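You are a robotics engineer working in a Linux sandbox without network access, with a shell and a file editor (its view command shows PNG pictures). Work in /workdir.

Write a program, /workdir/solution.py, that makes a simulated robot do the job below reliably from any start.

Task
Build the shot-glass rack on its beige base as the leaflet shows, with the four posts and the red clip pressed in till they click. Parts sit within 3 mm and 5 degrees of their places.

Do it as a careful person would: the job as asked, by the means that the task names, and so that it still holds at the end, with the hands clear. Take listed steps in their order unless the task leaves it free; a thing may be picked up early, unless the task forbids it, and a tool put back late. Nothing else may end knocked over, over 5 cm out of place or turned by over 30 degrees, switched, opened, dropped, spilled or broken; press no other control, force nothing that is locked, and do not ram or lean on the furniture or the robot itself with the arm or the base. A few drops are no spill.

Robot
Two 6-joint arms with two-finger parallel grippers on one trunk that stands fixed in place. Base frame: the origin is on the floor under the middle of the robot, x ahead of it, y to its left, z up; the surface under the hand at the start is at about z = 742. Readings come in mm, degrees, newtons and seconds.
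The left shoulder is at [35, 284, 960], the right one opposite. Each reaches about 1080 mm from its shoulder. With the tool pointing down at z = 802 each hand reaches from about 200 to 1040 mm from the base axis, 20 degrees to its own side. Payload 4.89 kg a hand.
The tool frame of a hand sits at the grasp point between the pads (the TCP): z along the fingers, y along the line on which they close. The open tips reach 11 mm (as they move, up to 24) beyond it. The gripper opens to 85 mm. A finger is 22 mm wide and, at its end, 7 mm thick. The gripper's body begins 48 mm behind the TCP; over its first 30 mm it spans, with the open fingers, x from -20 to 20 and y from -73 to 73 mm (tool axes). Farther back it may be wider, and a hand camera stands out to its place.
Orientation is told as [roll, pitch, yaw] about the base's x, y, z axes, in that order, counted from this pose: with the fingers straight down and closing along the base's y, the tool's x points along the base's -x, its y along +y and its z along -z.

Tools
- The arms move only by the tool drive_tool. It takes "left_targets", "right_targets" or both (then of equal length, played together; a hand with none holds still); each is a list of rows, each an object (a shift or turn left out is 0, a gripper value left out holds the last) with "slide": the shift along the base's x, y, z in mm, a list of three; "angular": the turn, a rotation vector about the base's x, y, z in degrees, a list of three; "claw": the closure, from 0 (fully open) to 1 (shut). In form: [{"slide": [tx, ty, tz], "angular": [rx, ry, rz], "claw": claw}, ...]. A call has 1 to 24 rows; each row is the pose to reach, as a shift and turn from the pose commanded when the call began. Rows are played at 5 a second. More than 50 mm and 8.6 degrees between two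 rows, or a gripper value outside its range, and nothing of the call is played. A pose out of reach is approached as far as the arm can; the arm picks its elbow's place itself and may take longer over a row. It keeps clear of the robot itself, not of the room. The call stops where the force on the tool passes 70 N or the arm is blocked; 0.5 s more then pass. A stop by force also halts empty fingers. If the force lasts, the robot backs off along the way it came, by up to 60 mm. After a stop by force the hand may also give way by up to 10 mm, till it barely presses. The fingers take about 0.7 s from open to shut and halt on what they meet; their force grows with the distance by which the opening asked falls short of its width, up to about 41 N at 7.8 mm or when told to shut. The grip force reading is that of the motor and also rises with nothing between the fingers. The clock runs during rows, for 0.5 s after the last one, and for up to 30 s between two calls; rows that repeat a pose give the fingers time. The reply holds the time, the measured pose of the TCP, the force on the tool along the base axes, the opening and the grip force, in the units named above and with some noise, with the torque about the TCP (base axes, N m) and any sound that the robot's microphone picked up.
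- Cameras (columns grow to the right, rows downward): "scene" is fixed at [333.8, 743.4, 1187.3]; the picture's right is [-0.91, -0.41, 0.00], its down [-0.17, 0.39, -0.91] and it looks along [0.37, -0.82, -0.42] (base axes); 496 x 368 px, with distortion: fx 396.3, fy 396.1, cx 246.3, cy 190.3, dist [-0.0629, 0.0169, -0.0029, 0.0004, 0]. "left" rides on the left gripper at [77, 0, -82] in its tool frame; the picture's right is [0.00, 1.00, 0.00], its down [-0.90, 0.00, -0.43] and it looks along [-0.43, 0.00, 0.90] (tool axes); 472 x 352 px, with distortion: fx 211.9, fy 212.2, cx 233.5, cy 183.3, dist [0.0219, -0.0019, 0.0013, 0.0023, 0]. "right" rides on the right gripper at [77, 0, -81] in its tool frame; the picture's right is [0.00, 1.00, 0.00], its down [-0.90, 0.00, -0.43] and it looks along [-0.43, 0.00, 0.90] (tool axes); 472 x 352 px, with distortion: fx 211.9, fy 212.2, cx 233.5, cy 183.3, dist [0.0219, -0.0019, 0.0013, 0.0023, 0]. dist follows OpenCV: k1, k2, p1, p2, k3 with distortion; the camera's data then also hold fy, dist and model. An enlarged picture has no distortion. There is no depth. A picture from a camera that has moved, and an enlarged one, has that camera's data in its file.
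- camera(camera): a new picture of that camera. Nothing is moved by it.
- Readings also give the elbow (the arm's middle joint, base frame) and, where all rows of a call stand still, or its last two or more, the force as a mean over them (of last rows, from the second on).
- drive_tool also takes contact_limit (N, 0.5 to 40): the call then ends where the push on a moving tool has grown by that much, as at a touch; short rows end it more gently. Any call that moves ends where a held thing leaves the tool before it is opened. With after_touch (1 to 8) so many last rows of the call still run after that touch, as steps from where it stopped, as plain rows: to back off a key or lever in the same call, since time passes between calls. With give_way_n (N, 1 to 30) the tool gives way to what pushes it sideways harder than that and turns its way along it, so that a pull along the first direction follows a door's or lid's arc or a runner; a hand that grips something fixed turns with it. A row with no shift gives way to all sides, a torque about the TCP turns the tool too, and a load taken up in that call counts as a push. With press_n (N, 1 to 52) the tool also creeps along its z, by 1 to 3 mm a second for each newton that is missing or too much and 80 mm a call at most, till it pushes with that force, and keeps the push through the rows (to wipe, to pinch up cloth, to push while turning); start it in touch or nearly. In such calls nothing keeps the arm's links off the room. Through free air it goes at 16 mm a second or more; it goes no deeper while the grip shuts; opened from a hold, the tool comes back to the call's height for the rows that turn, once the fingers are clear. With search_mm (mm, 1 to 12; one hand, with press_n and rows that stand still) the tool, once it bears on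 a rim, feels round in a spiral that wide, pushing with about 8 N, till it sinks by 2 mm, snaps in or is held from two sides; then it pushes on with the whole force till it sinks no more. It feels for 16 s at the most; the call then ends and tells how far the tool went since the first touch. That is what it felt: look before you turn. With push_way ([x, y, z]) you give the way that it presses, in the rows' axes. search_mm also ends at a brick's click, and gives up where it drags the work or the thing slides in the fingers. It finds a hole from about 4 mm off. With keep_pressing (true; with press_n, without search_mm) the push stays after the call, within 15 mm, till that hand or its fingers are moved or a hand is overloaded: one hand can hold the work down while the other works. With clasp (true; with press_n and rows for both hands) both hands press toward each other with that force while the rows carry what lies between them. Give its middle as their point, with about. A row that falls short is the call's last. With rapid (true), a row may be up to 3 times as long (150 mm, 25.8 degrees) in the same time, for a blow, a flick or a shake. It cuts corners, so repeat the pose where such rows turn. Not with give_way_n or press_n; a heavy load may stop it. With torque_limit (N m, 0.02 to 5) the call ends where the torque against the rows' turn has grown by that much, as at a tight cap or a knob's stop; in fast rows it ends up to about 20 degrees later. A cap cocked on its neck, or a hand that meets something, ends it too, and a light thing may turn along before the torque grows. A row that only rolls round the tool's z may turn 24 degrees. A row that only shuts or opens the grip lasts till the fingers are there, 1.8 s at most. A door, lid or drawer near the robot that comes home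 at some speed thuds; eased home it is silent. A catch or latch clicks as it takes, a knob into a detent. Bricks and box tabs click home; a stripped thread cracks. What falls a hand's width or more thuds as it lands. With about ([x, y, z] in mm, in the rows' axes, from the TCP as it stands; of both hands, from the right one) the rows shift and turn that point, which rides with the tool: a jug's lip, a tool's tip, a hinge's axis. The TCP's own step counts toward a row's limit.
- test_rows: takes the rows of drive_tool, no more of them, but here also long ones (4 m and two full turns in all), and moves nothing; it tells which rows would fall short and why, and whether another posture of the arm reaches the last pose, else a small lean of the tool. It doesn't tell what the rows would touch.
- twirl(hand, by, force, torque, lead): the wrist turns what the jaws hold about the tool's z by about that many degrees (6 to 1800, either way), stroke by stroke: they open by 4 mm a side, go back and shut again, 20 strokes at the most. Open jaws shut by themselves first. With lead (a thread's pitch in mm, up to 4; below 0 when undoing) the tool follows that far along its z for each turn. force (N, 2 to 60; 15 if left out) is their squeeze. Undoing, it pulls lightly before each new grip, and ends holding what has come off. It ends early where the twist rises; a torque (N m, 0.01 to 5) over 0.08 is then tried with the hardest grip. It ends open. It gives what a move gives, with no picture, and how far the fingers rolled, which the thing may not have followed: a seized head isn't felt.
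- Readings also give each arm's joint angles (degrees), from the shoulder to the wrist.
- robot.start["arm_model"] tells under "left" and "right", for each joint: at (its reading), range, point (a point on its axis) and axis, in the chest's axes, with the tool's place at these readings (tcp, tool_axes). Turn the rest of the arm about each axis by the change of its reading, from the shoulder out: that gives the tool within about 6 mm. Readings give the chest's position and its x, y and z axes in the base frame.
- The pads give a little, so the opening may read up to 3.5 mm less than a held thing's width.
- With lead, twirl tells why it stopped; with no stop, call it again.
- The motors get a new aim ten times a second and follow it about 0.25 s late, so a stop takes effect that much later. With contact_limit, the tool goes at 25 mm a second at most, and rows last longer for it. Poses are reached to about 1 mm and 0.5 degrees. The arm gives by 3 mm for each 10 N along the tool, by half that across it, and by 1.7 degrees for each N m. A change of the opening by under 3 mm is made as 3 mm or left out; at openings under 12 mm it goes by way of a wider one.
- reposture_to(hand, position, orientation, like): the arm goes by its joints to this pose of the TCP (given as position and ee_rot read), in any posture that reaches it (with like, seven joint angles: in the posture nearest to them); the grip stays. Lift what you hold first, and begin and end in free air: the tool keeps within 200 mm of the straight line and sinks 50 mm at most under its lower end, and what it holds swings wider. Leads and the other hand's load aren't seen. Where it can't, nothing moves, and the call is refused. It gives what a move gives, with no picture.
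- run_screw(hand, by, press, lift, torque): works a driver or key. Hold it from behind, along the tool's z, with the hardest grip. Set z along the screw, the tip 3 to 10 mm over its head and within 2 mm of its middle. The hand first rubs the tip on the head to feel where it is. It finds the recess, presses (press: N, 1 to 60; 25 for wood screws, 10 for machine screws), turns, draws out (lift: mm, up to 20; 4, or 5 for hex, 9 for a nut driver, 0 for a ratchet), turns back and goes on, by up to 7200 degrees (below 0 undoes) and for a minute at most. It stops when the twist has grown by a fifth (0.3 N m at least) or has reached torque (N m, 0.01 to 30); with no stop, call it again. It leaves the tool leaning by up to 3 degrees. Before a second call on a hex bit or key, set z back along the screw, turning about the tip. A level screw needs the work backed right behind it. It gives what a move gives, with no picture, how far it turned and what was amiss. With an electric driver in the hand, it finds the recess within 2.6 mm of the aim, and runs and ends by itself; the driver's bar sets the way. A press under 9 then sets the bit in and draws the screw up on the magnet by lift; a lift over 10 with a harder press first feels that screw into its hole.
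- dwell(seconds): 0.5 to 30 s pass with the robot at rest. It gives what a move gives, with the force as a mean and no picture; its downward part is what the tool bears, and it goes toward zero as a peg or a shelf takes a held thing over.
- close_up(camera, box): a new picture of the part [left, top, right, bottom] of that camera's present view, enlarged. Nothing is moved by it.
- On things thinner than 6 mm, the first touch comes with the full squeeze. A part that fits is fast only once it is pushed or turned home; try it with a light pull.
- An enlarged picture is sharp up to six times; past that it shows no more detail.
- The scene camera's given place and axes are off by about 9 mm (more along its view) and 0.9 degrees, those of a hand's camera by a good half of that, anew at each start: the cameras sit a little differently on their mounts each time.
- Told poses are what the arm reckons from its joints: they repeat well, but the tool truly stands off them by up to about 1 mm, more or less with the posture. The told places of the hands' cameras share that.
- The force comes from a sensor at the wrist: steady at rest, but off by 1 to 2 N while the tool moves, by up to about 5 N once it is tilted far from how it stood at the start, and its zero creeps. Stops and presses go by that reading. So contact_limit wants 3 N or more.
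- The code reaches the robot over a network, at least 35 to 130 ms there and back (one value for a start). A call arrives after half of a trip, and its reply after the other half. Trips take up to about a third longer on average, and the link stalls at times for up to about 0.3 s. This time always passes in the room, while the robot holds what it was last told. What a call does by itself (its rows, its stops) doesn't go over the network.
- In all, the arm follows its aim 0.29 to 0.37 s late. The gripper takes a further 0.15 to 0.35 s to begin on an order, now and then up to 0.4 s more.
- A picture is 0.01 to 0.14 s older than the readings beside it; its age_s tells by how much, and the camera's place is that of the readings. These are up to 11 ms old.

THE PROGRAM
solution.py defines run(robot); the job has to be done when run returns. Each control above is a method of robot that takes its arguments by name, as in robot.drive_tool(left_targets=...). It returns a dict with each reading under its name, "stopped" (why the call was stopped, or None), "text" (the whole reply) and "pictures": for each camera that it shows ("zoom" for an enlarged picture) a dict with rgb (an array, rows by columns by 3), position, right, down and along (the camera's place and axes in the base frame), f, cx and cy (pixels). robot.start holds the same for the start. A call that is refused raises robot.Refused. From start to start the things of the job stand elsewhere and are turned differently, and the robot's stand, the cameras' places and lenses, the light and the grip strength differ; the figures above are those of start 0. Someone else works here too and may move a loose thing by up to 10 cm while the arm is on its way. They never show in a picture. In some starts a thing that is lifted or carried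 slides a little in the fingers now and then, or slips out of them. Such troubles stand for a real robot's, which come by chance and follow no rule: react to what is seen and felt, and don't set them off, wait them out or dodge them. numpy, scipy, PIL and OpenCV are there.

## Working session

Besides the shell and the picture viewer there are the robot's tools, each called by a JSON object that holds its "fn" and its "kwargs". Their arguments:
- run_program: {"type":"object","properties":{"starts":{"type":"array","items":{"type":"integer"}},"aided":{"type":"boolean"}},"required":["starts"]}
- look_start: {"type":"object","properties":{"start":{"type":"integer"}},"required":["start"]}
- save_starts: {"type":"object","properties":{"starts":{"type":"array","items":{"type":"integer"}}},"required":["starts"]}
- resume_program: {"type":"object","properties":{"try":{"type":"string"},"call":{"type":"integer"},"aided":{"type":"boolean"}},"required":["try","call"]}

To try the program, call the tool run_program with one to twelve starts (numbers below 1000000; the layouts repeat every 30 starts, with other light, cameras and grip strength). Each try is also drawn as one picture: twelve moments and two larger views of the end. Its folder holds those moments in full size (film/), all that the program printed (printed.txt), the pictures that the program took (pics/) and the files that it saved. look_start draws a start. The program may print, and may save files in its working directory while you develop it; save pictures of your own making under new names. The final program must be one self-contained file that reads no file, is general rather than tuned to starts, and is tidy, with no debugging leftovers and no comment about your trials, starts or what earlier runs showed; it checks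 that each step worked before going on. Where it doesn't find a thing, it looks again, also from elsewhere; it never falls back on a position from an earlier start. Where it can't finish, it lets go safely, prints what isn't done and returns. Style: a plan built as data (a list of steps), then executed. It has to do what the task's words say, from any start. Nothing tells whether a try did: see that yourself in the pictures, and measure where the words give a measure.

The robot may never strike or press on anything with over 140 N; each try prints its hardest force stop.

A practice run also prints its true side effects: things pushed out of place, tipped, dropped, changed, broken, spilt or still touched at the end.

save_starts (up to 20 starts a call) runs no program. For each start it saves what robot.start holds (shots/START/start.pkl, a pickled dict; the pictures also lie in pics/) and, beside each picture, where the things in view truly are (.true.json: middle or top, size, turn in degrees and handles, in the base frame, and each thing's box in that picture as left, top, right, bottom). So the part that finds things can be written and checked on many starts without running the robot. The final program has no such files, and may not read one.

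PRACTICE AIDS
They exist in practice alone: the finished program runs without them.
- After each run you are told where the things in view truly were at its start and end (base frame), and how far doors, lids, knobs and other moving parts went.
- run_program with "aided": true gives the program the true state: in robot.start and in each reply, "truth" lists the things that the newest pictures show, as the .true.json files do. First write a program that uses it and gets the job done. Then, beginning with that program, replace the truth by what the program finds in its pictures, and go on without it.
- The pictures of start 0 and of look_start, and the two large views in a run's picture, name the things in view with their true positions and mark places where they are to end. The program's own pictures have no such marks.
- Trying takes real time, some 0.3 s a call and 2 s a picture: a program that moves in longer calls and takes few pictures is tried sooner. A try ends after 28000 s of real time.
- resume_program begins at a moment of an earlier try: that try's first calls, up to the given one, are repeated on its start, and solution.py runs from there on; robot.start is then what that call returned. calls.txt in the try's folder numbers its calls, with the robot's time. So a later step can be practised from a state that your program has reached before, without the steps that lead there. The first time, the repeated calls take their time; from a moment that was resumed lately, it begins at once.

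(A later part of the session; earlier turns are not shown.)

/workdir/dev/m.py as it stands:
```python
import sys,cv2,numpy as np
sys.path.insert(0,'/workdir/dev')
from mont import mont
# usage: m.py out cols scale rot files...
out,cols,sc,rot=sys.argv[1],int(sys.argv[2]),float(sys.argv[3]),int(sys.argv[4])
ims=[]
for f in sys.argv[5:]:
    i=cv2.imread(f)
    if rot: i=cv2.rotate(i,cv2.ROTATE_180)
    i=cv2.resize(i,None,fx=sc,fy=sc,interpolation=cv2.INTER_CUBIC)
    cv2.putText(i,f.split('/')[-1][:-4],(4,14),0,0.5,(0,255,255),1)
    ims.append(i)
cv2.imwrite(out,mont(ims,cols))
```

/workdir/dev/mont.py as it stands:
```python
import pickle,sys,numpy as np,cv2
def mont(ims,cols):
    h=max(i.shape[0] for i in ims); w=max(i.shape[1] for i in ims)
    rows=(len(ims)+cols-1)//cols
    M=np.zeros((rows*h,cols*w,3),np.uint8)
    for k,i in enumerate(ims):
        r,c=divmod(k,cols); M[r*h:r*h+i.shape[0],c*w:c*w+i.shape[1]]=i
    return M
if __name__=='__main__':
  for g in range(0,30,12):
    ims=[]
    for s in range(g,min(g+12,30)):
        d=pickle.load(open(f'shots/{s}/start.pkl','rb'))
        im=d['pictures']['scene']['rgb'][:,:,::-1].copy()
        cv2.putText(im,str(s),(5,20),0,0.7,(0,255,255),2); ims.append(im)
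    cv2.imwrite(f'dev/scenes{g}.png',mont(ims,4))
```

```bash
cd /workdir; cat src/f_builder.py
```

```text
# ---------------------------------------------------------------- keeping track

TABLE_HEIGHT = 741.5
WORK_AREA = (330, -620), (1030, 660)
STATIONS = [((540, 390), (540, -130)), ((790, 390), (790, -130)),
            ((790, 130), (790, -390)), ((540, 130), (540, -390))]
STATION_SHIFTS = [(0, 0), (-90, 80), (-50, -80)]
# The qualities that a fit needs to be noted, to be believed, and to be beyond doubt.
FAINT, CLEAR, SURE = 0.2, 0.5, 0.65


class Surveyor(Hands):
    """Keeps track of the rack and of the loose things, and moves the hands among them."""

    def __init__(self, robot):
        super().__init__(robot)
        self.table = TABLE_HEIGHT
        self.rack = None
        self.loose = []
        self.ruled_out = []
        self.shifts = itertools.cycle(STATION_SHIFTS)

    @property
    def things(self):
        return (self.rack.pieces if self.rack else []) + self.loose

    def room(self, arm, T):
        """How far the hand and its load would be from everything else at this pose."""
        other = self.other(arm)
        obstacles = [(t.shape, t.pose) for t in self.things] + other.solids(other.tool)
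        return min(shape.clearance(at, *obstacle) for shape, at in arm.solids(T) for obstacle in obstacles)

    def travel(self, arm, goal):
        """Goes up, across at the lowest height that clears everything, and gently down to the goal."""
        for height in self.table + np.array([170, 200, 250, 320]):
            start, end = (arm.within_reach(raised(T, max(0, height - T[2, 3]))) for T in (arm.tool, goal))
            if all(self.room(arm, T) > 20 for T in arm.path(start, end, 16)[:-1]):
                break
        for T, options in ((start, {}), (end, {}), (goal, {"contact_limit": 12})):
            if np.abs(difference(T, arm.tool)).max() > 2:
                self.move({arm: T}, **options)

    def make_way(self, arm):
        other = self.other(arm)
        self.travel(other, other.home)

    def scan(self):
        """Pictures of the whole work area from above, from other places each time."""
        views = []
        for places in np.add(STATIONS, next(self.shifts)):
            self.move({arm: arm.within_reach(tool_pose((x, y, self.table + 300)))
                       for arm, (x, y) in zip(self.arms, places)})
            for arm, (x, y) in zip(self.arms, places):
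                patch = np.add((x, y, self.table), [(-135, -150, 0), (-135, 150, 0), (160, 0, 0)])
                for view in (self.view(arm), self.close_view(arm, patch)):
                    view.hands += arm.solids(arm.tool)[1:]
                    views.append(view)
        return views

    def look_around(self, arm, point, span):
        """Pictures from three sides of what lies within span of a point."""
        views = []
        self.make_way(arm)
        for yaw, pitch in ((-90, 18), (0, -25), (70, 10)):
            aimed = tool_pose(point, pitch, yaw * arm.side)
            tools = [arm.within_reach(aimed @ pose((-17, 0, -distance))) for distance in (200, 240, 290)]
            self.travel(arm, max(tools, key=lambda tool: self.room(arm, tool)))
            views.append(self.close_view(arm, point + span * np.vstack([X, Y, -X, -Y])))
        self.travel(arm, arm.home)
        return views

    def find_rack(self, top):
        if self.rack:
            found = best_of(map(top.confirm, [self.rack, *top.find_near(self.rack, 44, 2)]))
            if found.quality < 0.3:
                raise Trouble("the rack is not to be seen")
            self.rack = found
            return
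        guesses = top.guesses(Thing("base", pose()), range(0, 360, 2), 1)
        if not guesses:
            raise Trouble("the base is not to be seen")
        views = [view for arm in self.arms for view in self.look_around(arm, guesses[0].middle, 400)]
        self.rack = calibrate(self.arms, views, guesses[0])
        self.table = self.rack.pose[2, 3]

    def survey(self, step):
        """Finds everything anew; a part that was lost is also looked for from close by.

        What is no longer seen may be hidden, and stays in doubt until it is found elsewhere.
        """
        views = self.scan()
        self.find_rack(TopView(views, self.table, *WORK_AREA))
        top = TopView(views, self.table, *WORK_AREA)
        expected = [*self.loose, *filter(None, [self.lost]), Thing(step.kind, self.rack.pose @ step.seat)]
        found = [thing if thing.kind in FIXTURES else top.confirm(thing, self.things) for thing in expected]
        found += [thing.rated(FAINT) for thing in self.loose]
        self.accept([thing for thing in found if thing.kind in FIXTURES])
        for kind in list(filter(self.missing, KINDS)):
            if kind == "post":
                found += [top.confirm(Thing(kind, holder.pose @ hole), [holder])
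                          for holder in self.parts("post holder") for hole in HOLDER_HOLES]
            found += top.find(kind, [self.rack, *(thing for thing in self.loose if thing.certainty > CLEAR)])
            self.accept(found)
        if self.lost:
            self.find_lost()
        self.settle_doubts(step.kind)
        if not self.parts(step.kind) and self.missing(step.kind):
            self.lost = top.find_fallen(step.kind, self.things, tilts=[False])
            if self.lost:
                self.find_lost()

    def examine(self, place):
        """Fits the things around a part's place from close by; those of its kind may be ruled out."""
        point = np.r_[place.middle[:2], self.table + 30]
        arm = min(self.arms, key=lambda arm: norm(arm.shoulder - point))
        views = self.look_around(arm, point, 100 + place.shape.radius)
        top = TopView(views, self.table, point[:2] - 100, point[:2] + 100)
        for thing in [t for t in self.loose if norm((t.middle - point)[:2]) < 100]:
            seen = best_of(top.confirm(t, self.things) for t in [thing, *thing.lookalikes])
            if seen.quality > CLEAR or thing.kind == place.kind:
                self.loose.remove(thing)
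                (self.loose if seen.quality > CLEAR else self.ruled_out).append(seen)
        return top

    def settle_doubts(self, kind):
        while doubtful := [thing for thing in self.parts(kind) if thing.certainty < CLEAR]:
            if any(arm.load for arm in self.arms):
                return
            self.examine(doubtful[0])

    def find_lost(self):
        """Searches the place where a part was lost for one that lies in an unusual way."""
        kind, top = self.lost.kind, self.examine(self.lost)
        unsure = [thing for thing in self.parts(kind) if thing.quality < SURE]
        if unsure or self.missing(kind):
            standing = [thing for thing in unsure if thing.pose[2, 2] > 0.999]
            fallen = top.find_fallen(kind, [t for t in self.things if t not in unsure], known=standing)
            if fallen and fallen.quality > CLEAR:
                self.lost = fallen
                self.accept([*self.loose, fallen])

    def parts(self, kind):
        return [thing for thing in self.loose if thing.kind == kind]

    def missing(self, kind):
        known = self.things + [arm.load for arm in self.arms if arm.load]
        return KINDS[kind].count - sum(thing.kind == kind for thing in known)

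    def accept(self, found):
        """Takes the clearest of the things found for the loose ones, as far as they fit in."""
        def trust(thing):
            misses = sum(t.kind == thing.kind and norm(t.middle - thing.middle) < 5 for t in self.ruled_out)
            return thing.quality * 0.6 ** misses

        self.loose = []
        for thing in sorted(found, key=trust, reverse=True):
            wanted = self.missing(thing.kind) and thing.quality >= FAINT
            if wanted and not any(map(thing.overlaps, self.things)):
                self.loose.append(thing)

    def rack_views(self, arm, part):
        """Both hands' views of a part at the rack, which is found anew and ties them together."""
        own, side = (self.close_view(eye, part.corners(50)) for eye in (arm, self.other(arm)))
        rack = fit(self.rack, [own], others=[part])
        seen = fit(rack, [side], NEARLY, [part])
        if min(rack.quality, seen.quality) < 0.4:
            raise Trouble("the rack is not where it was")
        self.rack = rack
        side.shift = rack.pose @ inv(seen.pose)
        return [own, side]

    def measure_load(self, arm, views):
        """Finds how the load sits in the jaws."""
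        seen = search(arm.held, views, IN_JAWS, self.rack.pieces, arm.tool[:3, :3], SLIDES, 0.55)
        if seen.quality < 0.3:
            raise Trouble(f"the {seen.kind} is not to be seen in the jaws")
        arm.load = seen.moved(inv(arm.tool))


# ---------------------------------------------------------------- handling parts

HOVER = 14
SEATED = 2.5
EASY, HARD = 5, 18
ATTEMPTS = 13


class Builder(Surveyor):
    """Takes the parts to their seats."""

    def __init__(self, robot):
        super().__init__(robot)
        self.trouble = "a part does not go home"
        self.failed_grips = []

    def pick(self, thing, hold):
        arm, tool = hold.arm, hold.part @ hold.tool
        self.make_way(arm)
        self.failed_grips.append(tool)
        self.set_jaws(arm, hold.opening)
        self.travel(arm, backed(tool, LOOK_BACK))
        self.loose.remove(thing)
        self.lost = thing
        view = self.close_view(arm, thing.corners(30 if thing.shape.radius > 50 else 15))
        heading = turn(yaw=np.degrees(np.arctan2(arm.tool[1, 0], arm.tool[0, 0])))[:3, :3]
        part = search(Thing(thing.kind, hold.part), [view], ON_TABLE, self.things, heading, SHIFTS, CLEAR)
        rivals = [fit(rival, [view], others=self.things) for rival in part.lookalikes]
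        if part.certainty < CLEAR or best_of([part, *rivals]) is not part:
            raise Trouble(f"the {thing.kind} does not lie as it did")
        self.take(arm, part, hold.grasp, hold.tool)
        self.failed_grips.pop()
        self.lost = None
        self.move({arm: raised(arm.tool, LOOK_BACK)})

    def take(self, arm, part, grasp, approach):
        """Goes in along the fingers and grips."""
        goal = part.pose @ approach
        self.move({arm: backed(goal, 45)})
        if self.feel(arm, goal) > 3:
            raise Trouble(f"the fingers met something on their way to the {part.kind}")
        miss = apply(inv(arm.tool), goal[:3, 3]) * (1, 0, 1)
        self.set_jaws(arm, 0)
        if not max(1, grasp.width - 4) < arm.gap < grasp.width + 2:
            raise Trouble(f"the jaws did not close on the {part.kind}")
        arm.load, arm.grasp = Thing(part.kind, pose(miss) @ inv(grasp.pose)), grasp

    def let_go(self, arm, distance):
        arm.load = None
        self.set_jaws(arm, arm.gap + 12)
        self.move({arm: backed(arm.tool, distance)})

    def nudge(self, nudge):
        """Rolls, drags or pushes a part with the shut fingertips."""
        arm = nudge.arm
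        self.make_way(arm)
        self.set_jaws(arm, 0)
        self.travel(arm, raised(nudge.tool, 25))
        self.lost = nudge.thing
        if nudge.on_top:
            if self.feel(arm, raised(nudge.tool, -5), 3, stride=2) > 1.5:
                goal = pose(nudge.stroke) @ arm.tool
                self.play({arm: arm.path(arm.tool, goal, 18) + [goal] * 2}, press_n=4, push_way=[0, 0, -1])
        elif self.feel(arm, nudge.tool) < 3:
            self.feel(arm, pose(nudge.stroke) @ arm.tool, 8, stride=3)
            self.move({arm: pose(-3 * unit(nudge.stroke)) @ arm.tool})
        self.move({arm: raised(arm.tool, LOOK_BACK)})

    def put_down(self, arm):
        """Sets the load down on the nearest free patch of the table."""
        lowest = min(apply(T, shape.skin)[:, 2].min() for shape, T in arm.solids(arm.home))
        places = itertools.product(range(400, 801, 40), arm.side * np.arange(-100, 501, 40))
        tools = [raised(tool_pose((x, y, arm.home[2, 3])), self.table - lowest) for x, y in places]
        self.make_way(arm)
        tool = min(tools, key=lambda T: strain(arm, T) - self.room(arm, T))
        self.travel(arm, raised(tool, 30))
        self.feel(arm, raised(tool, -10), 4)
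        self.lost = arm.held
        self.let_go(arm, LOOK_BACK)

    def hand_over(self, step):
        giver, taker = step.giver, step.taker
        self.make_way(giver)
        self.travel(giver, step.offered)
        self.set_jaws(taker, step.taking.opening)
        self.move({taker: backed(step.taken, 110)})
        self.measure_load(giver, [self.close_view(arm, giver.held.corners(25)) for arm in self.arms])
        part = giver.held.pose @ step.giving.pose @ inv(step.offered) @ step.taken @ inv(step.taking.pose)
        self.take(taker, Thing(giver.load.kind, part), step.taking, step.taking.pose)
        self.let_go(giver, 80)

    def line_up(self, arm, seat, height):
        """Brings the load over its seat, by sight; gives the tool's pose for the seated part."""
        for _ in range(4):
            self.measure_load(arm, self.rack_views(arm, arm.held))
            goal = self.rack.pose @ seat @ inv(arm.load.pose)
            miss = np.abs(difference(raised(goal, height), arm.tool))
            if miss[:3].max() < 4 and miss[3:].max() < 2:
                break
            self.move({arm: raised(goal, height)})
        return goal

    def insert(self, arm, seat, step):
        """Lowers the load into its seat, easing it past what it catches on."""
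        for tries_left in (2, 1, 0):
            goal = self.line_up(arm, seat, step.depth + HOVER)
            self.move({arm: raised(goal, step.depth + 4)})
            self.feel(arm, raised(goal, -2), 6)
            if arm.tool[2, 3] - goal[2, 3] > SEATED:
                self.press(arm, 5, sway=1.5, rows=18)
            if arm.tool[2, 3] - goal[2, 3] < (SEATED if tries_left else step.depth / 2):
                return
            self.move({arm: raised(goal, step.depth + HOVER)})
        raise Trouble(f"the {step.kind} does not go into its seat")

    def press_home(self, arm, part):
        """Presses on top of the part with the shut fingertips, until it clicks."""
        tool = arm.tool.copy()
        tool[:3, 3] = apply(part.pose, (0, 0, part.shape.high[2])) - fingertip(0) * tool[:3, 2]
        self.set_jaws(arm, 0)
        self.move({arm: raised(tool, 10)})
        self.feel(arm, raised(tool, -4))
        for force in (30, 52, 52):
            if not self.clicked:
                self.press(arm, force)
        self.move({arm: raised(tool, 50)})

    def seated_part(self, arm, seat, kind):
        """The part as it is seen at its seat, and how far its ends are from their places."""
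        views = self.rack_views(arm, Thing(kind, self.rack.pose @ seat))
        wanted = Thing(kind, self.rack.pose @ seat)
        axes = (wanted.pose @ FLIP)[:3, :3]
        seen = search(wanted, views, IN_JAWS, self.rack.pieces, axes, SLIDES_UP, 0.5)
        if seen.quality < 0.35:
            raise Trouble(f"the {kind} is not to be seen in its seat")
        return seen, norm(seen.ends - wanted.ends, axis=1).max()

    def place(self, route, step):
        """Puts the load into its seat; tells whether it is home."""
        arm, seat = route.place.arm, inv(self.rack.pose) @ route.place.part
        self.make_way(arm)
        self.travel(arm, raised(route.place.part @ inv(arm.load.pose), step.depth + HOVER))
        self.move({self.other(arm): route.lookout})
        self.insert(arm, seat, step)
        self.lost = arm.held
        self.let_go(arm, 50)
        part, miss = self.seated_part(arm, seat, step.kind)
        if step.clicks and miss < 6:
            self.press_home(arm, part)
        if self.clicked if step.clicks else miss < SEATED:
            return True
        self.lost = part
        self.loose.append(part)
        return False

    def choose(self, step):
        """The best route to the seat, or a nudge that frees a part for it; or None.

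        A part that has gone astray is taken first, then one that the growing rack would hem in.
        """
        seat = Thing(step.kind, self.rack.pose @ step.seat)
        planner = Planner(self.arms, seat, self.rack, self.loose, self.table, self.failed_grips)
        for arm in self.arms:
            if arm.load:
                return planner.onward(arm, arm.grasp)
        parts = self.parts(step.kind)
        astray = [thing for thing in parts if thing is self.lost or thing.clearance(seat) < 2]
        near = [t for t in parts if self.rack.shape.distance(apply(inv(self.rack.pose), [t.middle]))[0] < 80]
        routes = {thing: planner.route(thing) for thing in astray or parts}
        near.sort(key=lambda thing: -routes[thing].cost if routes.get(thing) else -np.inf)
        for group in [astray] if astray else [*([thing] for thing in near), parts]:
            best = cheapest(routes[thing] for thing in group)
            if not best or best.cost > EASY + PASSING_COST * len(best.passings):
                best = cheapest([best, *(nudge for thing in group for nudge in planner.nudges(thing))])
            if best and best.cost < HARD:
                break
        return best

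    def fit_part(self, step):
        self.settle_doubts(step.kind)
        route = self.choose(step)
        if not route:
            raise Trouble(f"no {step.kind} is found that the hands can take to its seat")
        if isinstance(route, Nudge):
            self.nudge(route)
            self.withdraw()
            self.survey(step)
            return False
        if route.pick:
            self.pick(route.thing, route.pick)
        for passing_step in route.passings:
            self.hand_over(passing_step)
        return self.place(route, step)

    def withdraw(self):
        """Takes the hands home; an empty one first lets go of whatever it may touch."""
        for arm in self.arms:
            if not arm.load and self.room(arm, arm.tool) < 25:
                self.let_go(arm, 50)
        for arm in sorted(self.arms, key=lambda arm: -arm.tool[2, 3]):
            self.travel(arm, arm.home)
            if not arm.load:
                self.set_jaws(arm, 85)

    def free_hands(self):
        self.withdraw()
        for arm in self.arms:
            if arm.load:
                self.put_down(arm)
                self.travel(arm, arm.home)

    def carry_out(self, step):
        """Tries a step until it is done, looking at everything anew after each trouble."""
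        upset, self.clicked, done = not self.rack, False, False
        for attempt in range(ATTEMPTS):
            try:
                if upset:
                    self.free_hands() if attempt % 3 == 0 else self.withdraw()
                    self.survey(step)
                upset = False
                done = self.fit_part(step)
            except (Trouble, self.robot.Refused) as trouble:
                upset, self.trouble = True, trouble
            if done or step.clicks and self.clicked:
                self.rack.riders += (Thing(step.kind, step.seat),)
                self.lost = None
                return True
        return False

    def finish(self):
        """Leaves both hands empty and clear of the work; tells whether that worked."""
        for _ in range(3):
            try:
                self.free_hands()
                return True
            except (Trouble, self.robot.Refused) as trouble:
                self.trouble = trouble
        return False
```

```bash
cd /workdir; ls runs/022_start37/pics/ | sed -n 1,400p | grep png | tr '\n' ' ' | cut -c1-3000; echo; cat runs/022_start37/pics/249_zoom.json | head -40
```

```text
000_left.png 000_right.png 000_scene.png 007_left.png 008_zoom.png 009_right.png 010_zoom.png 013_left.png 014_zoom.png 015_right.png 016_zoom.png 018_left.png 019_zoom.png 020_right.png 021_zoom.png 023_left.png 024_zoom.png 025_right.png 026_zoom.png 030_left.png 033_left.png 035_left.png 039_right.png 042_right.png 044_right.png 051_right.png 063_right.png 064_zoom.png 071_right.png 072_zoom.png 079_right.png 091_right.png 092_zoom.png 097_right.png 098_zoom.png 105_right.png 116_right.png 117_zoom.png 123_right.png 124_zoom.png 131_zoom.png 141_right.png 142_zoom.png 148_right.png 149_zoom.png 155_right.png 156_zoom.png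 163_zoom.png 173_right.png 174_zoom.png 180_right.png 181_zoom.png 187_zoom.png 198_right.png 199_zoom.png 204_right.png 205_zoom.png 212_zoom.png 222_right.png 223_zoom.png 225_right.png 226_zoom.png 231_right.png 232_zoom.png 239_zoom.png 249_zoom.png 250_zoom.png 261_left.png 262_zoom.png 267_zoom.png 268_zoom.png 276_left.png 277_zoom.png 278_right.png 279_zoom.png 281_left.png 282_zoom.png 283_right.png 284_zoom.png 286_left.png 287_zoom.png 288_right.png 289_zoom.png 291_left.png 292_zoom.png 293_right.png 294_zoom.png 298_zoom.png 300_zoom.png 302_zoom.png 306_zoom.png 308_zoom.png 310_zoom.png 316_left.png 317_zoom.png 318_right.png 319_zoom.png 321_left.png 322_zoom.png 323_right.png 324_zoom.png 326_left.png 327_zoom.png 328_right.png 329_zoom.png 331_left.png 332_zoom.png 333_right.png 334_zoom.png 338_zoom.png 340_zoom.png 342_zoom.png 346_zoom.png 348_zoom.png 350_zoom.png 355_left.png 356_zoom.png 357_right.png 358_zoom.png 360_left.png 361_zoom.png 362_right.png 363_zoom.png 366_left.png 367_zoom.png 368_right.png 369_zoom.png 371_left.png 372_zoom.png 373_right.png 374_zoom.png 377_zoom.png 379_zoom.png 382_zoom.png 386_zoom.png 388_zoom.png 390_zoom.png 395_left.png 396_zoom.png 397_right.png 398_zoom.png 400_left.png 401_zoom.png 402_right.png 403_zoom.png 405_left.png 406_zoom.png 407_right.png 408_zoom.png 410_left.png 411_zoom.png 412_right.png 413_zoom.png 417_zoom.png 419_zoom.png 421_zoom.png 424_zoom.png 427_zoom.png 429_zoom.png 434_left.png 435_zoom.png 436_right.png 437_zoom.png 439_left.png 440_zoom.png 441_right.png 442_zoom.png 444_left.png 445_zoom.png 446_right.png 447_zoom.png 449_left.png 450_zoom.png 451_right.png 452_zoom.png 456_zoom.png 458_zoom.png 460_zoom.png 463_zoom.png 465_zoom.png 468_zoom.png 473_left.png 474_zoom.png 475_right.png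 476_zoom.png 478_left.png 479_zoom.png 480_right.png 481_zoom.png 483_left.png 484_zoom.png 485_right.png 486_zoom.png 488_left.png 489_zoom.png 490_right.png 491_zoom.png 495_zoom.png 497_zoom.png 499_zoom.png 

{"position": [393.1, 168.7, 1129.3], "right": [-0.0071, 0.7078, -0.7064], "down": [0.9048, 0.3054, 0.2968], "along": [0.4258, -0.637, -0.6426], "f": 728.0, "cx": 248.7, "cy": 227.4, "age_s": 0.039}
```

```bash
cd /workdir/runs/022_start37/pics; python3 /workdir/dev/m.py /tmp/a.png 4 0.8 0 222_right.png 223_zoom.png 225_right.png 226_zoom.png 231_right.png 232_zoom.png 239_zoom.png 249_zoom.png 250_zoom.png 261_left.png 262_zoom.png 267_zoom.png 268_zoom.png 276_left.png 277_zoom.png 278_right.png
```

```text
(no output)
```

View /tmp/a.png

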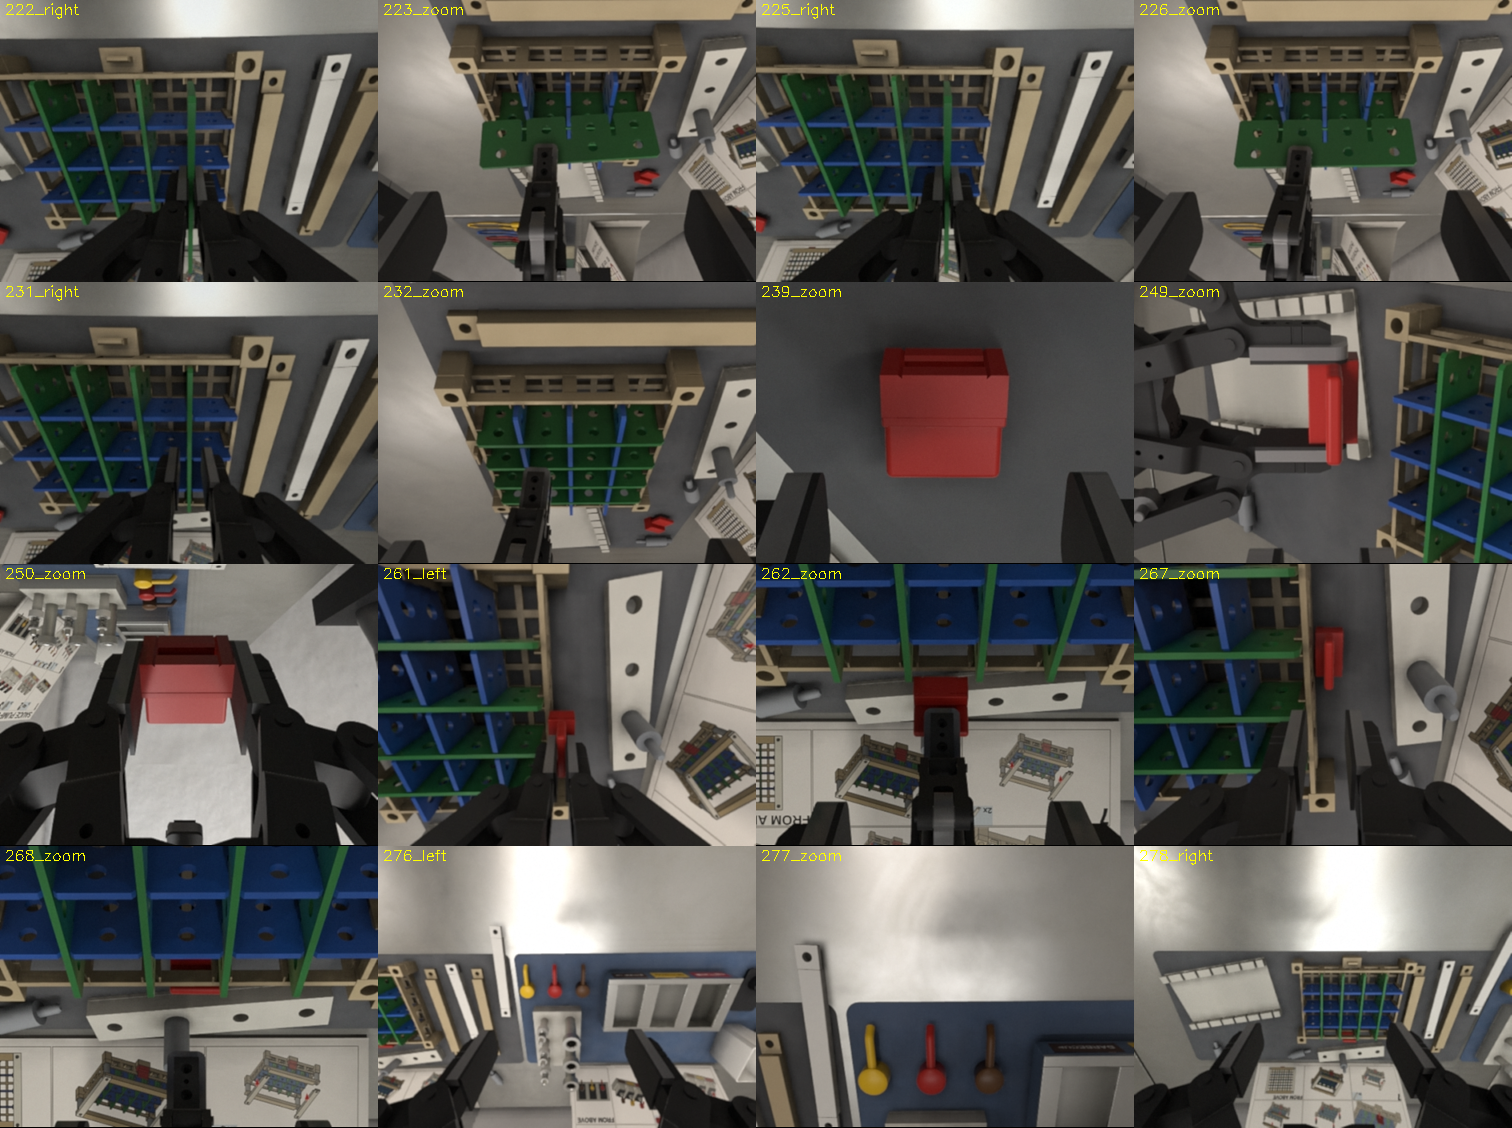

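```bash
cd /workdir; cat src/c_vision.py
```

```text
# ---------------------------------------------------------------- vision

# Chroma is log(red / green), log(blue / green), against the camera's own grey.
CHROMA = {"beige": (0.08, -0.16), "blue": (-0.6, 0.65), "green": (-0.65, -0.45),
          "red": (1.2, 0.0), "pale blue": (-0.25, 0.28), "grey": (0, 0)}
# The mix of red, green and blue in which a lit face of each colour stands out.
STANDS_OUT = {"beige": (1.1, 0, -1), "blue": (-0.7, -0.3, 1.05), "green": (-0.5, 1.05, -0.5),
              "red": (1, -0.5, -0.5), "pale blue": (-1, 0, 1), "grey": (1, 1, 1)}

# How far a fit may move a thing: shift (mm) and turn (degrees) along and about x, y, z.
FREE = np.array([4, 4, 6, 1, 1, 1.5])
ON_TABLE = np.array([5, 5, 0.05, 0.02, 0.02, 8])
IN_JAWS = np.array([5, 1, 5, 0.7, 4, 0.7])
TUMBLED = np.array([6, 6, 6, 10, 10, 10])
NEARLY = np.array([2.5, 2.5, 2.5, 0.3, 0.3, 0.4])
BARELY = np.array([1.5, 1.5, 0.05, 0.2, 0.2, 0.3])
SLIDES = sorted([*itertools.product(range(-16, 17, 8), [0], (0, 7, 14), [0], range(-30, 31, 5), [0]),
                 *((0, 0, 0, roll, 0, 0) for roll in (-10, -5, 5, 10))], key=norm)
SHIFTS = sorted(itertools.product(range(-24, 25, 8), (0, -7, 7), [0], [0], [0], [0]), key=norm)
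SLIDES_UP = [(0, 0, -z, 0, pitch, 0) for z, pitch in [(0, 0), (8, 0), (8, 4), (8, -4), (18, 9), (18, -9)]]
SCATTER = np.vstack([np.zeros(6), np.random.default_rng(0).triangular(-1.3, 0, 1.3, (2500, 6))])


class Thing:
    """Something of a known kind at a pose, and how well the pictures bore that out.

    Its riders are the things that are fixed to it, with poses in its own frame.
    """

    def __init__(self, kind, T, quality=1, riders=()):
        self.kind, self.pose, self.quality, self.riders = kind, T, quality, riders
        self.shape = KINDS[kind].shape

    @property
    def middle(self):
        return apply(self.pose, self.shape.middle)

    @property
    def ends(self):
        half = (self.shape.high - self.shape.middle) * np.eye(3)[self.shape.axis]
        return apply(self.pose, [self.shape.middle - half, self.shape.middle + half])

    @property
    def bottom(self):
        return apply(self.pose, self.shape.skin)[:, 2].min()

    @property
    def certainty(self):
        """The quality, allowing for how few of their edges the thin dividers show."""
        return self.quality / (0.7 if self.kind.endswith("divider") else 1)

    @property
    def lookalikes(self):
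        """The poses that are easily taken for this one: pins swapped, or notches on the other side."""
        spans = {"post": [64], "divider": [50]}.get(self.kind.split()[-1], [])
        return [Thing(self.kind, self.pose @ pose((0, 0, span), (180, 0, 0))) for span in spans]

    @property
    def pieces(self):
        return [self] + [rider.moved(self.pose) for rider in self.riders]

    def corners(self, margin=0):
        limits = zip(self.shape.low - margin, self.shape.high + margin)
        return apply(self.pose, list(itertools.product(*limits)))

    def clearance(self, other):
        return self.shape.clearance(self.pose, other.shape, other.pose)

    def hides(self, points, eye, grow):
        back = inv(self.pose)
        return self.shape.hides(apply(back, points), apply(back, eye), grow)

    def repeats(self, other):
        """Whether the two are one thing that was seen twice."""
        return self.kind == other.kind and self.distances(other, other.shape.skin).max() < 18

    def overlaps(self, other):
        """Whether the two can't both be there."""
        inside = (a.distances(b, b.shape.spots).min() < -0.5 for a, b in ((self, other), (other, self)))
        return self.repeats(other) or any(inside)

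    def distances(self, other, points):
        """From this thing to some points of the other one."""
        return self.shape.distance(apply(inv(self.pose) @ other.pose, points))

    def moved(self, T):
        return Thing(self.kind, T @ self.pose, self.quality, self.riders)

    def rated(self, quality):
        return Thing(self.kind, self.pose, quality, self.riders)


def likeness(rgb, colour):
    """From 0 to 1, how well these white-balanced pixels match the colour."""
    logs = np.log(np.maximum(rgb, 0) + 4)
    chroma = logs[..., ::2] - logs[..., 1:2]
    wanted = np.array(CHROMA[colour], np.float32)
    if colour == "grey":
        return np.exp(-(chroma ** 2).sum(-1) / 0.16 ** 2)
    strength = chroma @ wanted / (wanted @ wanted)
    aside = norm(chroma - strength[..., None] * wanted, axis=-1)
    allowed = 0.08 + 0.4 * norm(chroma, axis=-1)
    return np.clip(strength * 2 - 0.3, 0, 1) * np.exp(-(aside / allowed) ** 2)


def told_pose(picture):
    axes = np.c_[picture["right"], picture["down"], picture["along"]]
    T = pose(picture["position"])
    T[:3, :3] = Rotation.from_matrix(axes).as_matrix()
    return T


def white_of(picture):
    pixels = picture["rgb"].reshape(-1, 3).astype(np.float32)
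    pixels = pixels[(pixels.min(1) > 40) & (pixels.max(1) < 245)]
    return np.median(pixels / pixels[:, 1:2], axis=0)


class View:
    """A hand camera's picture, free of distortion, with the camera's place."""

    def __init__(self, picture, arm, other):
        self.arm = arm
        self.told = told_pose(picture)
        self.shift = np.eye(4)
        self.tool = self.told @ inv(arm.mount)
        self.hands = [(gripper_shape(round(arm.gap), whole=False), self.tool),
                      (gripper_shape(round(other.gap)), other.tool)]
        self.f = picture["f"]
        self.K = np.array([[self.f, 0, picture["cx"]], [0, picture.get("fy", self.f), picture["cy"]],
                           [0, 0, 1]])
        image = picture["rgb"].astype(np.float32) / arm.white
        self.size = image.shape[1::-1]
        if "dist" in picture:
            maps = cv2.initUndistortRectifyMap(self.K, np.array(picture["dist"], float), None,
                                               self.K, self.size, cv2.CV_32FC1)
            image = cv2.remap(image, *maps, cv2.INTER_CUBIC, borderMode=cv2.BORDER_REPLICATE)
        self.image = cv2.GaussianBlur(image, (0, 0), 0.7)
        slope = norm(np.diff(self.image[::3], axis=1), axis=2)
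        self.grain = max(0.5, float(np.percentile(slope, 35)))

    @property
    def camera(self):
        return self.shift @ self.told @ self.arm.mount_error

    @property
    def eye(self):
        return self.camera[:3, 3]

    def project(self, points):
        """Pixels and depths of these points."""
        local = apply(inv(self.camera), points)
        return (local @ self.K.T)[:, :2] / np.maximum(local[:, 2:], 1e-3), local[:, 2]

    def sees(self, points, others=()):
        """Which points are in the picture, and not behind the hands or the other things."""
        pixels, depth = self.project(points)
        seen = (depth > 20) & (pixels > 3).all(1) & (pixels < np.array(self.size) - 4).all(1)
        for shape, T in self.hands + [(t.shape, t.pose) for t in others]:
            back = inv(T)
            seen[seen] = ~shape.hides(apply(back, points[seen]), apply(back, self.eye), 0.5)
        return seen

    def sample(self, pixels):
        if not pixels.size:
            return np.zeros((*pixels.shape[:2], 3), np.float32)
        pixels = pixels.astype(np.float32)
        return cv2.remap(self.image, pixels[..., 0], pixels[..., 1], cv2.INTER_CUBIC,
                         borderMode=cv2.BORDER_REPLICATE)

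    def colour_match(self, thing, others):
        """How well each of the thing's spots has its colour; NaN for those out of sight."""
        spots = apply(thing.pose, thing.shape.spots)
        match = likeness(self.sample(self.project(spots)[0][None])[0], thing.shape.colour)
        return np.where(self.sees(spots, [*others, *thing.pieces[1:]]), match, np.nan)

    def visible_marks(self, thing, others):
        """Rows of point, tangent and the change of colour that is expected across the edge."""
        pieces, rows = thing.pieces, []
        for piece in pieces:
            eye = apply(inv(piece.pose), self.eye)
            marks = piece.shape.marks_from(eye)
            sight = unit(eye - marks[:, :3])
            facing = (marks[:, 6:9] * sight).sum(1) > 0.3 * norm(marks[:, 6:9], axis=1) - 1e-6
            facing &= np.abs((marks[:, 3:6] * sight).sum(1)) < 0.93
            marks = marks[facing]
            marks = carried(piece.pose, marks[~piece.shape.hides(marks[:, :3], eye)])
            marks = marks[self.sees(marks[:, :3], [*others, *(p for p in pieces if p is not piece)])]
            rows.append(np.c_[marks[:, :6], marks[:, 9:] * STANDS_OUT[piece.shape.colour]])
        return np.vstack(rows)

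    def profiles(self, points, tangents, steps):
        """The colours across an edge at each point, and the way across it in the room."""
        pixels, depth = self.project(points)
        along = unit(self.project(points + 0.1 * tangents)[0] - pixels)
        across = along[:, ::-1] * (1, -1)
        local = apply(inv(self.camera), points)
        way = np.c_[across, -(across * local[:, :2]).sum(1) / depth] @ self.camera[:3, :3].T
        strip = pixels[:, None] + steps[:, None] * across[:, None]
        return sum(self.sample(strip + k * along[:, None]) for k in (-1.2, 0, 1.2)) / 3, way

    def free(self):
        """1 where the picture shows the room, 0 where it shows a hand."""
        columns, rows = np.meshgrid(*(np.arange(2, n, 4) for n in self.size))
        rays = np.c_[columns.ravel(), rows.ravel(), np.ones(rows.size)] @ inv(self.K).T
        free = self.sees(apply(self.camera, 200 * rays)).reshape(rows.shape)
        return cv2.resize(cv2.erode(free.astype(np.float32), None), self.size)


class Edges:
    """The edges that the views show within reach mm of each visible mark of a thing."""

    def __init__(self, views, thing, others, reach):
        shown = [view.visible_marks(thing, others) for view in views]
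        marks = np.vstack(shown)
        self.count = len(marks)
        self.points, tangents, expected = np.split(marks, 3, axis=1)
        self.lengthwise = np.abs(tangents @ thing.pose[:3, thing.shape.axis]) > 0.99
        if not self.enough:
            return
        owner = np.repeat(np.arange(len(views)), [len(m) for m in shown])
        self.by_view = [owner == k for k in range(len(views))]
        parts = list(zip(views, self.by_view))
        self.pixel = np.concatenate([view.project(self.points[own])[1] / view.f for view, own in parts])
        half = np.ceil(max(3, reach / np.percentile(self.pixel, 25))) + 1
        steps = np.arange(-half, half + 0.1, 0.5)
        profiles = [view.profiles(self.points[own], tangents[own], steps) for view, own in parts]
        profile, self.way = map(np.concatenate, zip(*profiles))

        change = profile[:, 2:] - profile[:, :-2]
        slope = norm(change, axis=2)
        before, slope, after = slope[:, :-2], slope[:, 1:-1], slope[:, 2:]
        rising = (change[:, 1:-1] * expected[:, None]).sum(2)
        grain = np.array([view.grain for view in views])[owner, None]
        peak = slope * ((slope >= before) & (slope > after) & (rising >= 0) & (slope > 1.5 * grain + 1))
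        self.strength = np.sqrt(peak / np.maximum(peak.max(1, keepdims=True), 1e-6))
        between = 0.25 * (before - after) / np.minimum(before - 2 * slope + after, -1e-6)
        self.offsets = (steps[2:-2] + np.clip(between, -0.5, 0.5)) * self.pixel[:, None]

    @property
    def enough(self):
        return self.count >= 10 and (~self.lengthwise).sum() >= 4

    def jacobian(self, frame):
        """How far each mark moves toward its edge as the thing shifts and turns in the frame."""
        way = self.way @ frame[:3, :3]
        return np.c_[way, np.radians(np.cross(apply(inv(frame), self.points), way))]

    def support(self, shifts):
        """How well the edges bear out each column of shifts of the marks."""
        spread = int(2 * (0.7 / np.median(self.pixel) + 0.6))
        near = np.pad(self.strength.astype(np.float32), ((0, 0), (spread + 1,) * 2))
        near = cv2.blur(cv2.dilate(near, np.ones((1, 2 * spread + 1))), (spread | 1, 1))
        index = np.round(2 * shifts / self.pixel[:, None]).astype(int) + near.shape[1] // 2
        found = np.take_along_axis(near, np.clip(index, 0, near.shape[1] - 1), 1)
        return sum(found[group].mean(0) for group in self.groups())

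    def nearest(self, window):
        """For each mark, the offset and strength of the best edge within the window."""
        window = np.maximum(window, 0.3 + 0.5 * self.pixel[:, None])
        strength = self.strength * (np.abs(self.offsets) < window)
        best = np.arange(self.count), (strength * np.exp(-(self.offsets / window) ** 2)).argmax(1)
        return self.offsets[best], strength[best]

    def groups(self):
        """The marks along the shape's axis and those across it, as far as there are enough."""
        return [group for group in (self.lengthwise, ~self.lengthwise) if group.sum() > 3]


def fit(thing, views, freedom=ON_TABLE, others=(), axes=np.eye(3)):
    """Moves a thing, within its freedom about these axes, until its edges meet the views'.

    The quality is the share of marks that found their edge (along the shape's axis, across it
    or in one view, whichever is least), lowered where a loose thing's colour is wrong.
    """
    frame = pose(thing.middle)
    frame[:3, :3] = axes
    reach = freedom[:3].max()
    edges = Edges(views, thing, others, 1.5 * reach)
    if not edges.enough:
        return thing.rated(0)
    jacobian = edges.jacobian(frame)
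    trials = SCATTER * np.minimum(freedom, reach / np.maximum(np.abs(jacobian).max(0), 1e-3))
    v = trials[edges.support(jacobian @ trials.T).argmax()].copy()
    for window in (2, 1.3, 0.9, 0.7, None):
        moved = thing.moved(frame @ from_vector(v) @ inv(frame))
        edges = Edges(views, moved, others, 2.5)
        if not edges.enough:
            return thing.rated(0)
        offset, strength = edges.nearest(window or 0)
        if window is None:
            break
        jacobian, noise = edges.jacobian(frame @ pose(v[:3])), 0.15 + 0.3 * edges.pixel
        step = np.zeros(6)
        for scale in (1, 0.5, 0.25):
            miss = (offset - jacobian @ step) / np.maximum(noise, window * scale)
            weight = 0.2 * strength / noise ** 2 / (1 + miss ** 2) ** 2
            normal = jacobian.T @ (jacobian * weight[:, None]) + np.diag(freedom ** -2.0)
            step = np.linalg.solve(normal, jacobian.T @ (weight * offset) - v / freedom ** 2)
        v += step
    groups = edges.groups() + [group for group in edges.by_view if group.sum() > 15]
    quality = min(strength[group].sum() / (group.sum() + 2) for group in groups)
    if thing.kind == "base":
        return moved.rated(quality)
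    match = np.array([view.colour_match(moved, others) for view in views])
    match = np.sort(np.nanmean(match[:, ~np.isnan(match).all(0)], axis=0))
    worst = match[:1 + (len(match) > 5)]
    return moved.rated(quality * min(1, 0.1 + 2.5 * worst.mean()) if len(worst) else quality)


def best_of(things):
    return max(things, key=lambda thing: thing.quality, default=None)


def search(thing, views, freedom, others, axes, starts, enough=0.6):
    """The best fit from these shifts and turns of the thing, tried until one is good enough."""
    frame = pose(thing.middle)
    frame[:3, :3] = axes
    best = thing.rated(0)
    for start in starts:
        found = thing.moved(frame @ from_vector(start) @ inv(frame))
        for _ in range(3):
            before, found = found, fit(found, views, freedom, others, axes)
            best = best_of([best, found])
            if found.quality < 0.25 or norm(found.corners() - before.corners(), axis=1).max() < 3:
                break
        if best.quality > enough:
            break
    return best


def template(thing):
    """The marks (points and angles, in two groups) and the spots that show from above."""
    marks = np.vstack([carried(piece.pose, piece.shape.marks_from(apply(inv(piece.pose), (0, 0, 1e4))))
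                       for piece in thing.pieces])
    points, tangents, normals = np.split(marks[:, :9], 3, axis=1)
    eyes = [(x, y, 1e4) for x in (-2e3, 2e3) for y in (-2e3, 2e3)]
    shown = sum(~np.any([piece.hides(points, eye, -0.5) for piece in thing.pieces], axis=0)
                for eye in eyes) >= 3
    shown &= (np.abs(tangents[:, 2]) < 0.9) & (normals[:, 2] >= 0.28 * norm(normals, axis=1))
    angles = np.degrees(np.arctan2(tangents[:, 1], tangents[:, 0]))
    lengthwise = np.abs(tangents @ thing.pose[:3, thing.shape.axis]) > 0.99
    groups = []
    for group in (shown & lengthwise, shown & ~lengthwise):
        keep = np.random.default_rng(0).permutation(np.flatnonzero(group))[:70]
        groups += [(points[keep], angles[keep])] * bool(len(keep))
    spots = apply(thing.pose, thing.shape.spots)
    for rider in thing.pieces[1:]:
        spots = spots[~rider.hides(spots, (0, 0, 1e4), 0)]
    return groups, spots


class TopView:
    """The views merged into maps of the table from above, one for each height."""

    CELL = 2.0
    BORDER = 120

    def __init__(self, views, table, low, high):
        self.views, self.table = views, table
        self.cells = np.ceil((np.array(high) - low) / self.CELL).astype(int)
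        self.origin = np.array(low, float)
        self.layers, self.maps = {}, {}

    def layer(self, height):
        """Edge directions (as doubled angles) and colours in the plane at this height."""
        if height not in self.layers:
            size = tuple(self.cells + 2 * self.BORDER)
            corner = self.origin - self.BORDER * self.CELL
            plane = np.array([[self.CELL, 0, corner[0]], [0, self.CELL, corner[1]],
                              [0, 0, self.table + height], [0, 0, 1]])
            x, y = (corner[k] + self.CELL * np.arange(size[k], dtype=np.float32) for k in (0, 1))
            total, weights = 0, 1e-6
            for view in self.views:
                drop = view.eye[2] - self.table - height
                shrink = min(1, 1.3 * drop / view.f / self.CELL)
                source = np.dstack([view.image, view.free])
                if shrink < 0.9:
                    source = cv2.GaussianBlur(source, (0, 0), 0.5 / shrink)
                warp = view.K @ inv(view.camera)[:3] @ plane
                flat = cv2.warpPerspective(source, warp, size,
                                           flags=cv2.INTER_LINEAR | cv2.WARP_INVERSE_MAP)
                rgb = np.ascontiguousarray(flat[..., :3])
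                gx, gy = (cv2.Sobel(rgb, -1, k, 1 - k, scale=1 / 8) for k in (1, 0))
                xx, yy, xy = (cv2.transform(g, np.ones((1, 3))) for g in (gx * gx, gy * gy, gx * gy))
                energy = xx + yy + np.float32((1.5 * view.grain + 3) ** 2)
                slant = ((x - view.eye[0]) ** 2 + (y[:, None] - view.eye[1]) ** 2) / drop ** 2
                weight = (cv2.erode(flat[..., 3], None) * (slant < 1.7) / (1 + slant) ** 3 / shrink
                          * (drop > 50)).astype(np.float32)
                total = total + weight[..., None] * np.dstack([(yy - xx) / energy, -2 * xy / energy, rgb])
                weights = weights + weight
            self.layers[height] = (total / weights[..., None]).astype(np.float16)
        return self.layers[height]

    def response(self, height, wanted):
        """In percent, where an edge runs at the wanted angle or where the wanted colour shows."""
        key = (round(height / 4) * 4, wanted)
        if key not in self.maps:
            layer = self.layer(key[0]).astype(np.float32)
            if wanted in CHROMA:
                found = likeness(layer[..., 2:], wanted)
            else:
                angle = np.radians(2 * wanted)
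                found = layer[..., :2] @ np.float32([np.cos(angle), np.sin(angle)])
                found = (found + cv2.dilate(found, cv2.getStructuringElement(cv2.MORPH_CROSS, (3, 3)))) / 2
            self.maps[key] = np.round(100 * found).astype(np.int8)
        return self.maps[key]

    def average(self, points, wanted):
        total = np.zeros(self.cells[::-1], np.int16)
        for point, what in zip(points, wanted):
            column, row = np.round(point[:2] / self.CELL).astype(int) + self.BORDER
            total += self.response(point[2], what)[row:row + len(total), column:column + total.shape[1]]
        return np.maximum(total, 0).astype(np.float32) / (100 * len(points))

    def guesses(self, resting, yaws, count, taken=()):
        """A thing that rests at the origin, at the places where it matches best outside taken."""
        groups, spots = template(resting)
        best, best_yaw = np.zeros((2, *self.cells[::-1]), np.float32)
        for yaw in yaws:
            turned = turn(yaw=yaw)
            score = self.average(apply(turned, spots), itertools.repeat(resting.shape.colour))
            for points, angles in groups:
                wanted = np.round((angles + yaw) / 15) % 12 * 15
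                score *= np.sqrt(self.average(apply(turned, points), wanted))
            best_yaw[score > best] = yaw
            best = np.maximum(best, score)
        self.maps.clear()
        for thing in taken:
            for bounds in thing.shape.bounds:
                corners = apply(thing.pose, list(itertools.product(*bounds.T)))[:, :2]
                outline = np.round((corners - self.origin) / self.CELL).astype(np.int32)
                cv2.fillConvexPoly(best, cv2.convexHull(outline), 0)
        found = []
        while len(found) < count and best.max() > 0.1:
            row, column = np.unravel_index(best.argmax(), best.shape)
            x, y = self.origin + self.CELL * np.array([column, row])
            guess = resting.moved(pose((x, y, self.table), (0, 0, best_yaw[row, column])))
            found.append(guess.rated(best.max()))
            cv2.circle(best, (int(column), int(row)), 6, 0, -1)
        return found

    def confirm(self, thing, others=(), freedom=ON_TABLE):
        """Fits a thing in the views that show it most sharply; two of them have to agree."""
        def sharpness(view):
            return min(1, view.f / norm(view.eye - thing.middle))

        def merit(view):
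            return view.sees(thing.corners()).mean() ** 2 * view.f / norm(view.eye - thing.middle) ** 2

        views = sorted(self.views, key=merit)[-3:]
        others = [t for t in others if t.kind != thing.kind and thing.clearance(t) < 30]
        fits = [fit(thing, [view], freedom, others) for view in views]
        shares = [t.quality * (view.sees(t.corners()).mean() * sharpness(view)) ** 0.3
                  for t, view in zip(fits, views)]
        return fits[np.argmax(shares)].rated(np.mean(sorted(shares)[-2:]))

    def find(self, kind, known):
        """Where things of this kind may rest on the table, beside the known things."""
        small = KINDS[kind].shape.radius < 50
        taken = [thing for thing in known if small or thing.kind in ("base", *FIXTURES)]
        found = []
        for rest in KINDS[kind].rests:
            for guess in self.guesses(Thing(kind, rest.pose), rest.yaws, KINDS[kind].places, taken):
                seen = self.confirm(guess, known)
                found.append(seen.rated(float(guess.quality > 0.55)) if kind in FIXTURES else seen)
                if np.ptp(rest.yaws) > 180:
                    turned = guess.pose @ inv(rest.pose) @ turn(yaw=180) @ rest.pose
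                    found.append(self.confirm(Thing(kind, turned), known))
        return found

    def find_fallen(self, kind, others, tilts=(False, True), known=()):
        """The best fit for a part that lies any way up among the others and is not known yet; or None."""
        def is_new(thing):
            rests = thing.bottom < self.table + 6 or any(
                thing.clearance(other) < 6 for other in others if other.kind not in FIXTURES)
            return rests and not any(map(thing.overlaps, others)) and not any(map(thing.repeats, known))

        found = []
        for tilted in tilts:
            guesses = [guess for rest in fallen_rests(kind, tilted)
                       for guess in self.guesses(Thing(kind, rest.pose), rest.yaws, 3)]
            for guess in sorted(filter(is_new, guesses), key=lambda guess: -guess.quality)[:20]:
                seen = search(guess, self.views, TUMBLED, others, guess.pose[:3, :3], [np.zeros(6)])
                found += [self.confirm(thing, others, BARELY) for thing in [seen, *seen.lookalikes]]
            best = best_of(filter(is_new, found))
            if best and best.quality > 0.7:
                break
        return best and best.moved(pose((0, 0, max(0, self.table - best.bottom))))

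    def find_near(self, thing, span, step, count=3):
        """The best guesses for a thing on the table that has turned by no more than span."""
        yaw = np.degrees(np.arctan2(thing.pose[1, 0], thing.pose[0, 0]))
        return self.guesses(thing.moved(inv(thing.pose)), yaw + np.arange(-span, span + 1, step), count)


def sight_base(view, base):
    """Where the base seems to be in the view of a camera whose mounting is not known yet."""
    middle, best = base.pose[:2, 3], base.rated(0)
    for height in base.pose[2, 3] + np.array([0, 7, -7, 14, -14, 21, -21]):
        guesses = TopView([view], height, middle - 36, middle + 36).find_near(base, 4.5, 1.5, 1)
        best = best_of([best] + [fit(guess, [view], FREE) for guess in guesses])
        if best.quality > 0.85:
            break
    return best


def calibrate(arms, views, base):
    """Sets the cameras' mounting errors so that all views put the base at one place."""
    sightings = [(view, sight_base(view, base)) for view in views]
    sightings = [(view, inv(view.camera) @ t.pose) for view, t in sightings if t.quality > 0.6]
    if any(sum(view.arm is arm for view, _ in sightings) < 2 for arm in arms):
        raise Trouble("the base does not show clearly enough to calibrate the cameras")
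    points = np.array([(x, y, 42) for x, y in CORNERS])

    def unpack(x, arm):
        own = x[1:].reshape(2, 9)[arms.index(arm)]
        return own[:6], base.pose @ pose((own[6], own[7], x[0]), (0, 0, own[8]))

    def misses(x):
        found = [x[:1] / 2] + [unpack(x, arm)[0] / np.repeat([6, 0.6], 3) for arm in arms]
        for view, sighting in sightings:
            error, T = unpack(x, view.arm)
            seen = view.told @ from_vector(error) @ sighting
            found.append(2 * (apply(seen, points) - apply(T, points)).ravel())
        return np.concatenate(found)

    x = least_squares(misses, np.zeros(19)).x
    if np.abs(misses(x)[13:]).max() > 5:
        raise Trouble("the views of the base do not agree")
    for arm in arms:
        error, T = unpack(x, arm)
        arm.mount_error = from_vector(error)
    ends = [Thing("base", T @ turn(yaw=end)) for end in (0, 180)]
    return max(ends, key=lambda base: sum(fit(base, [view]).quality for view in views))
```

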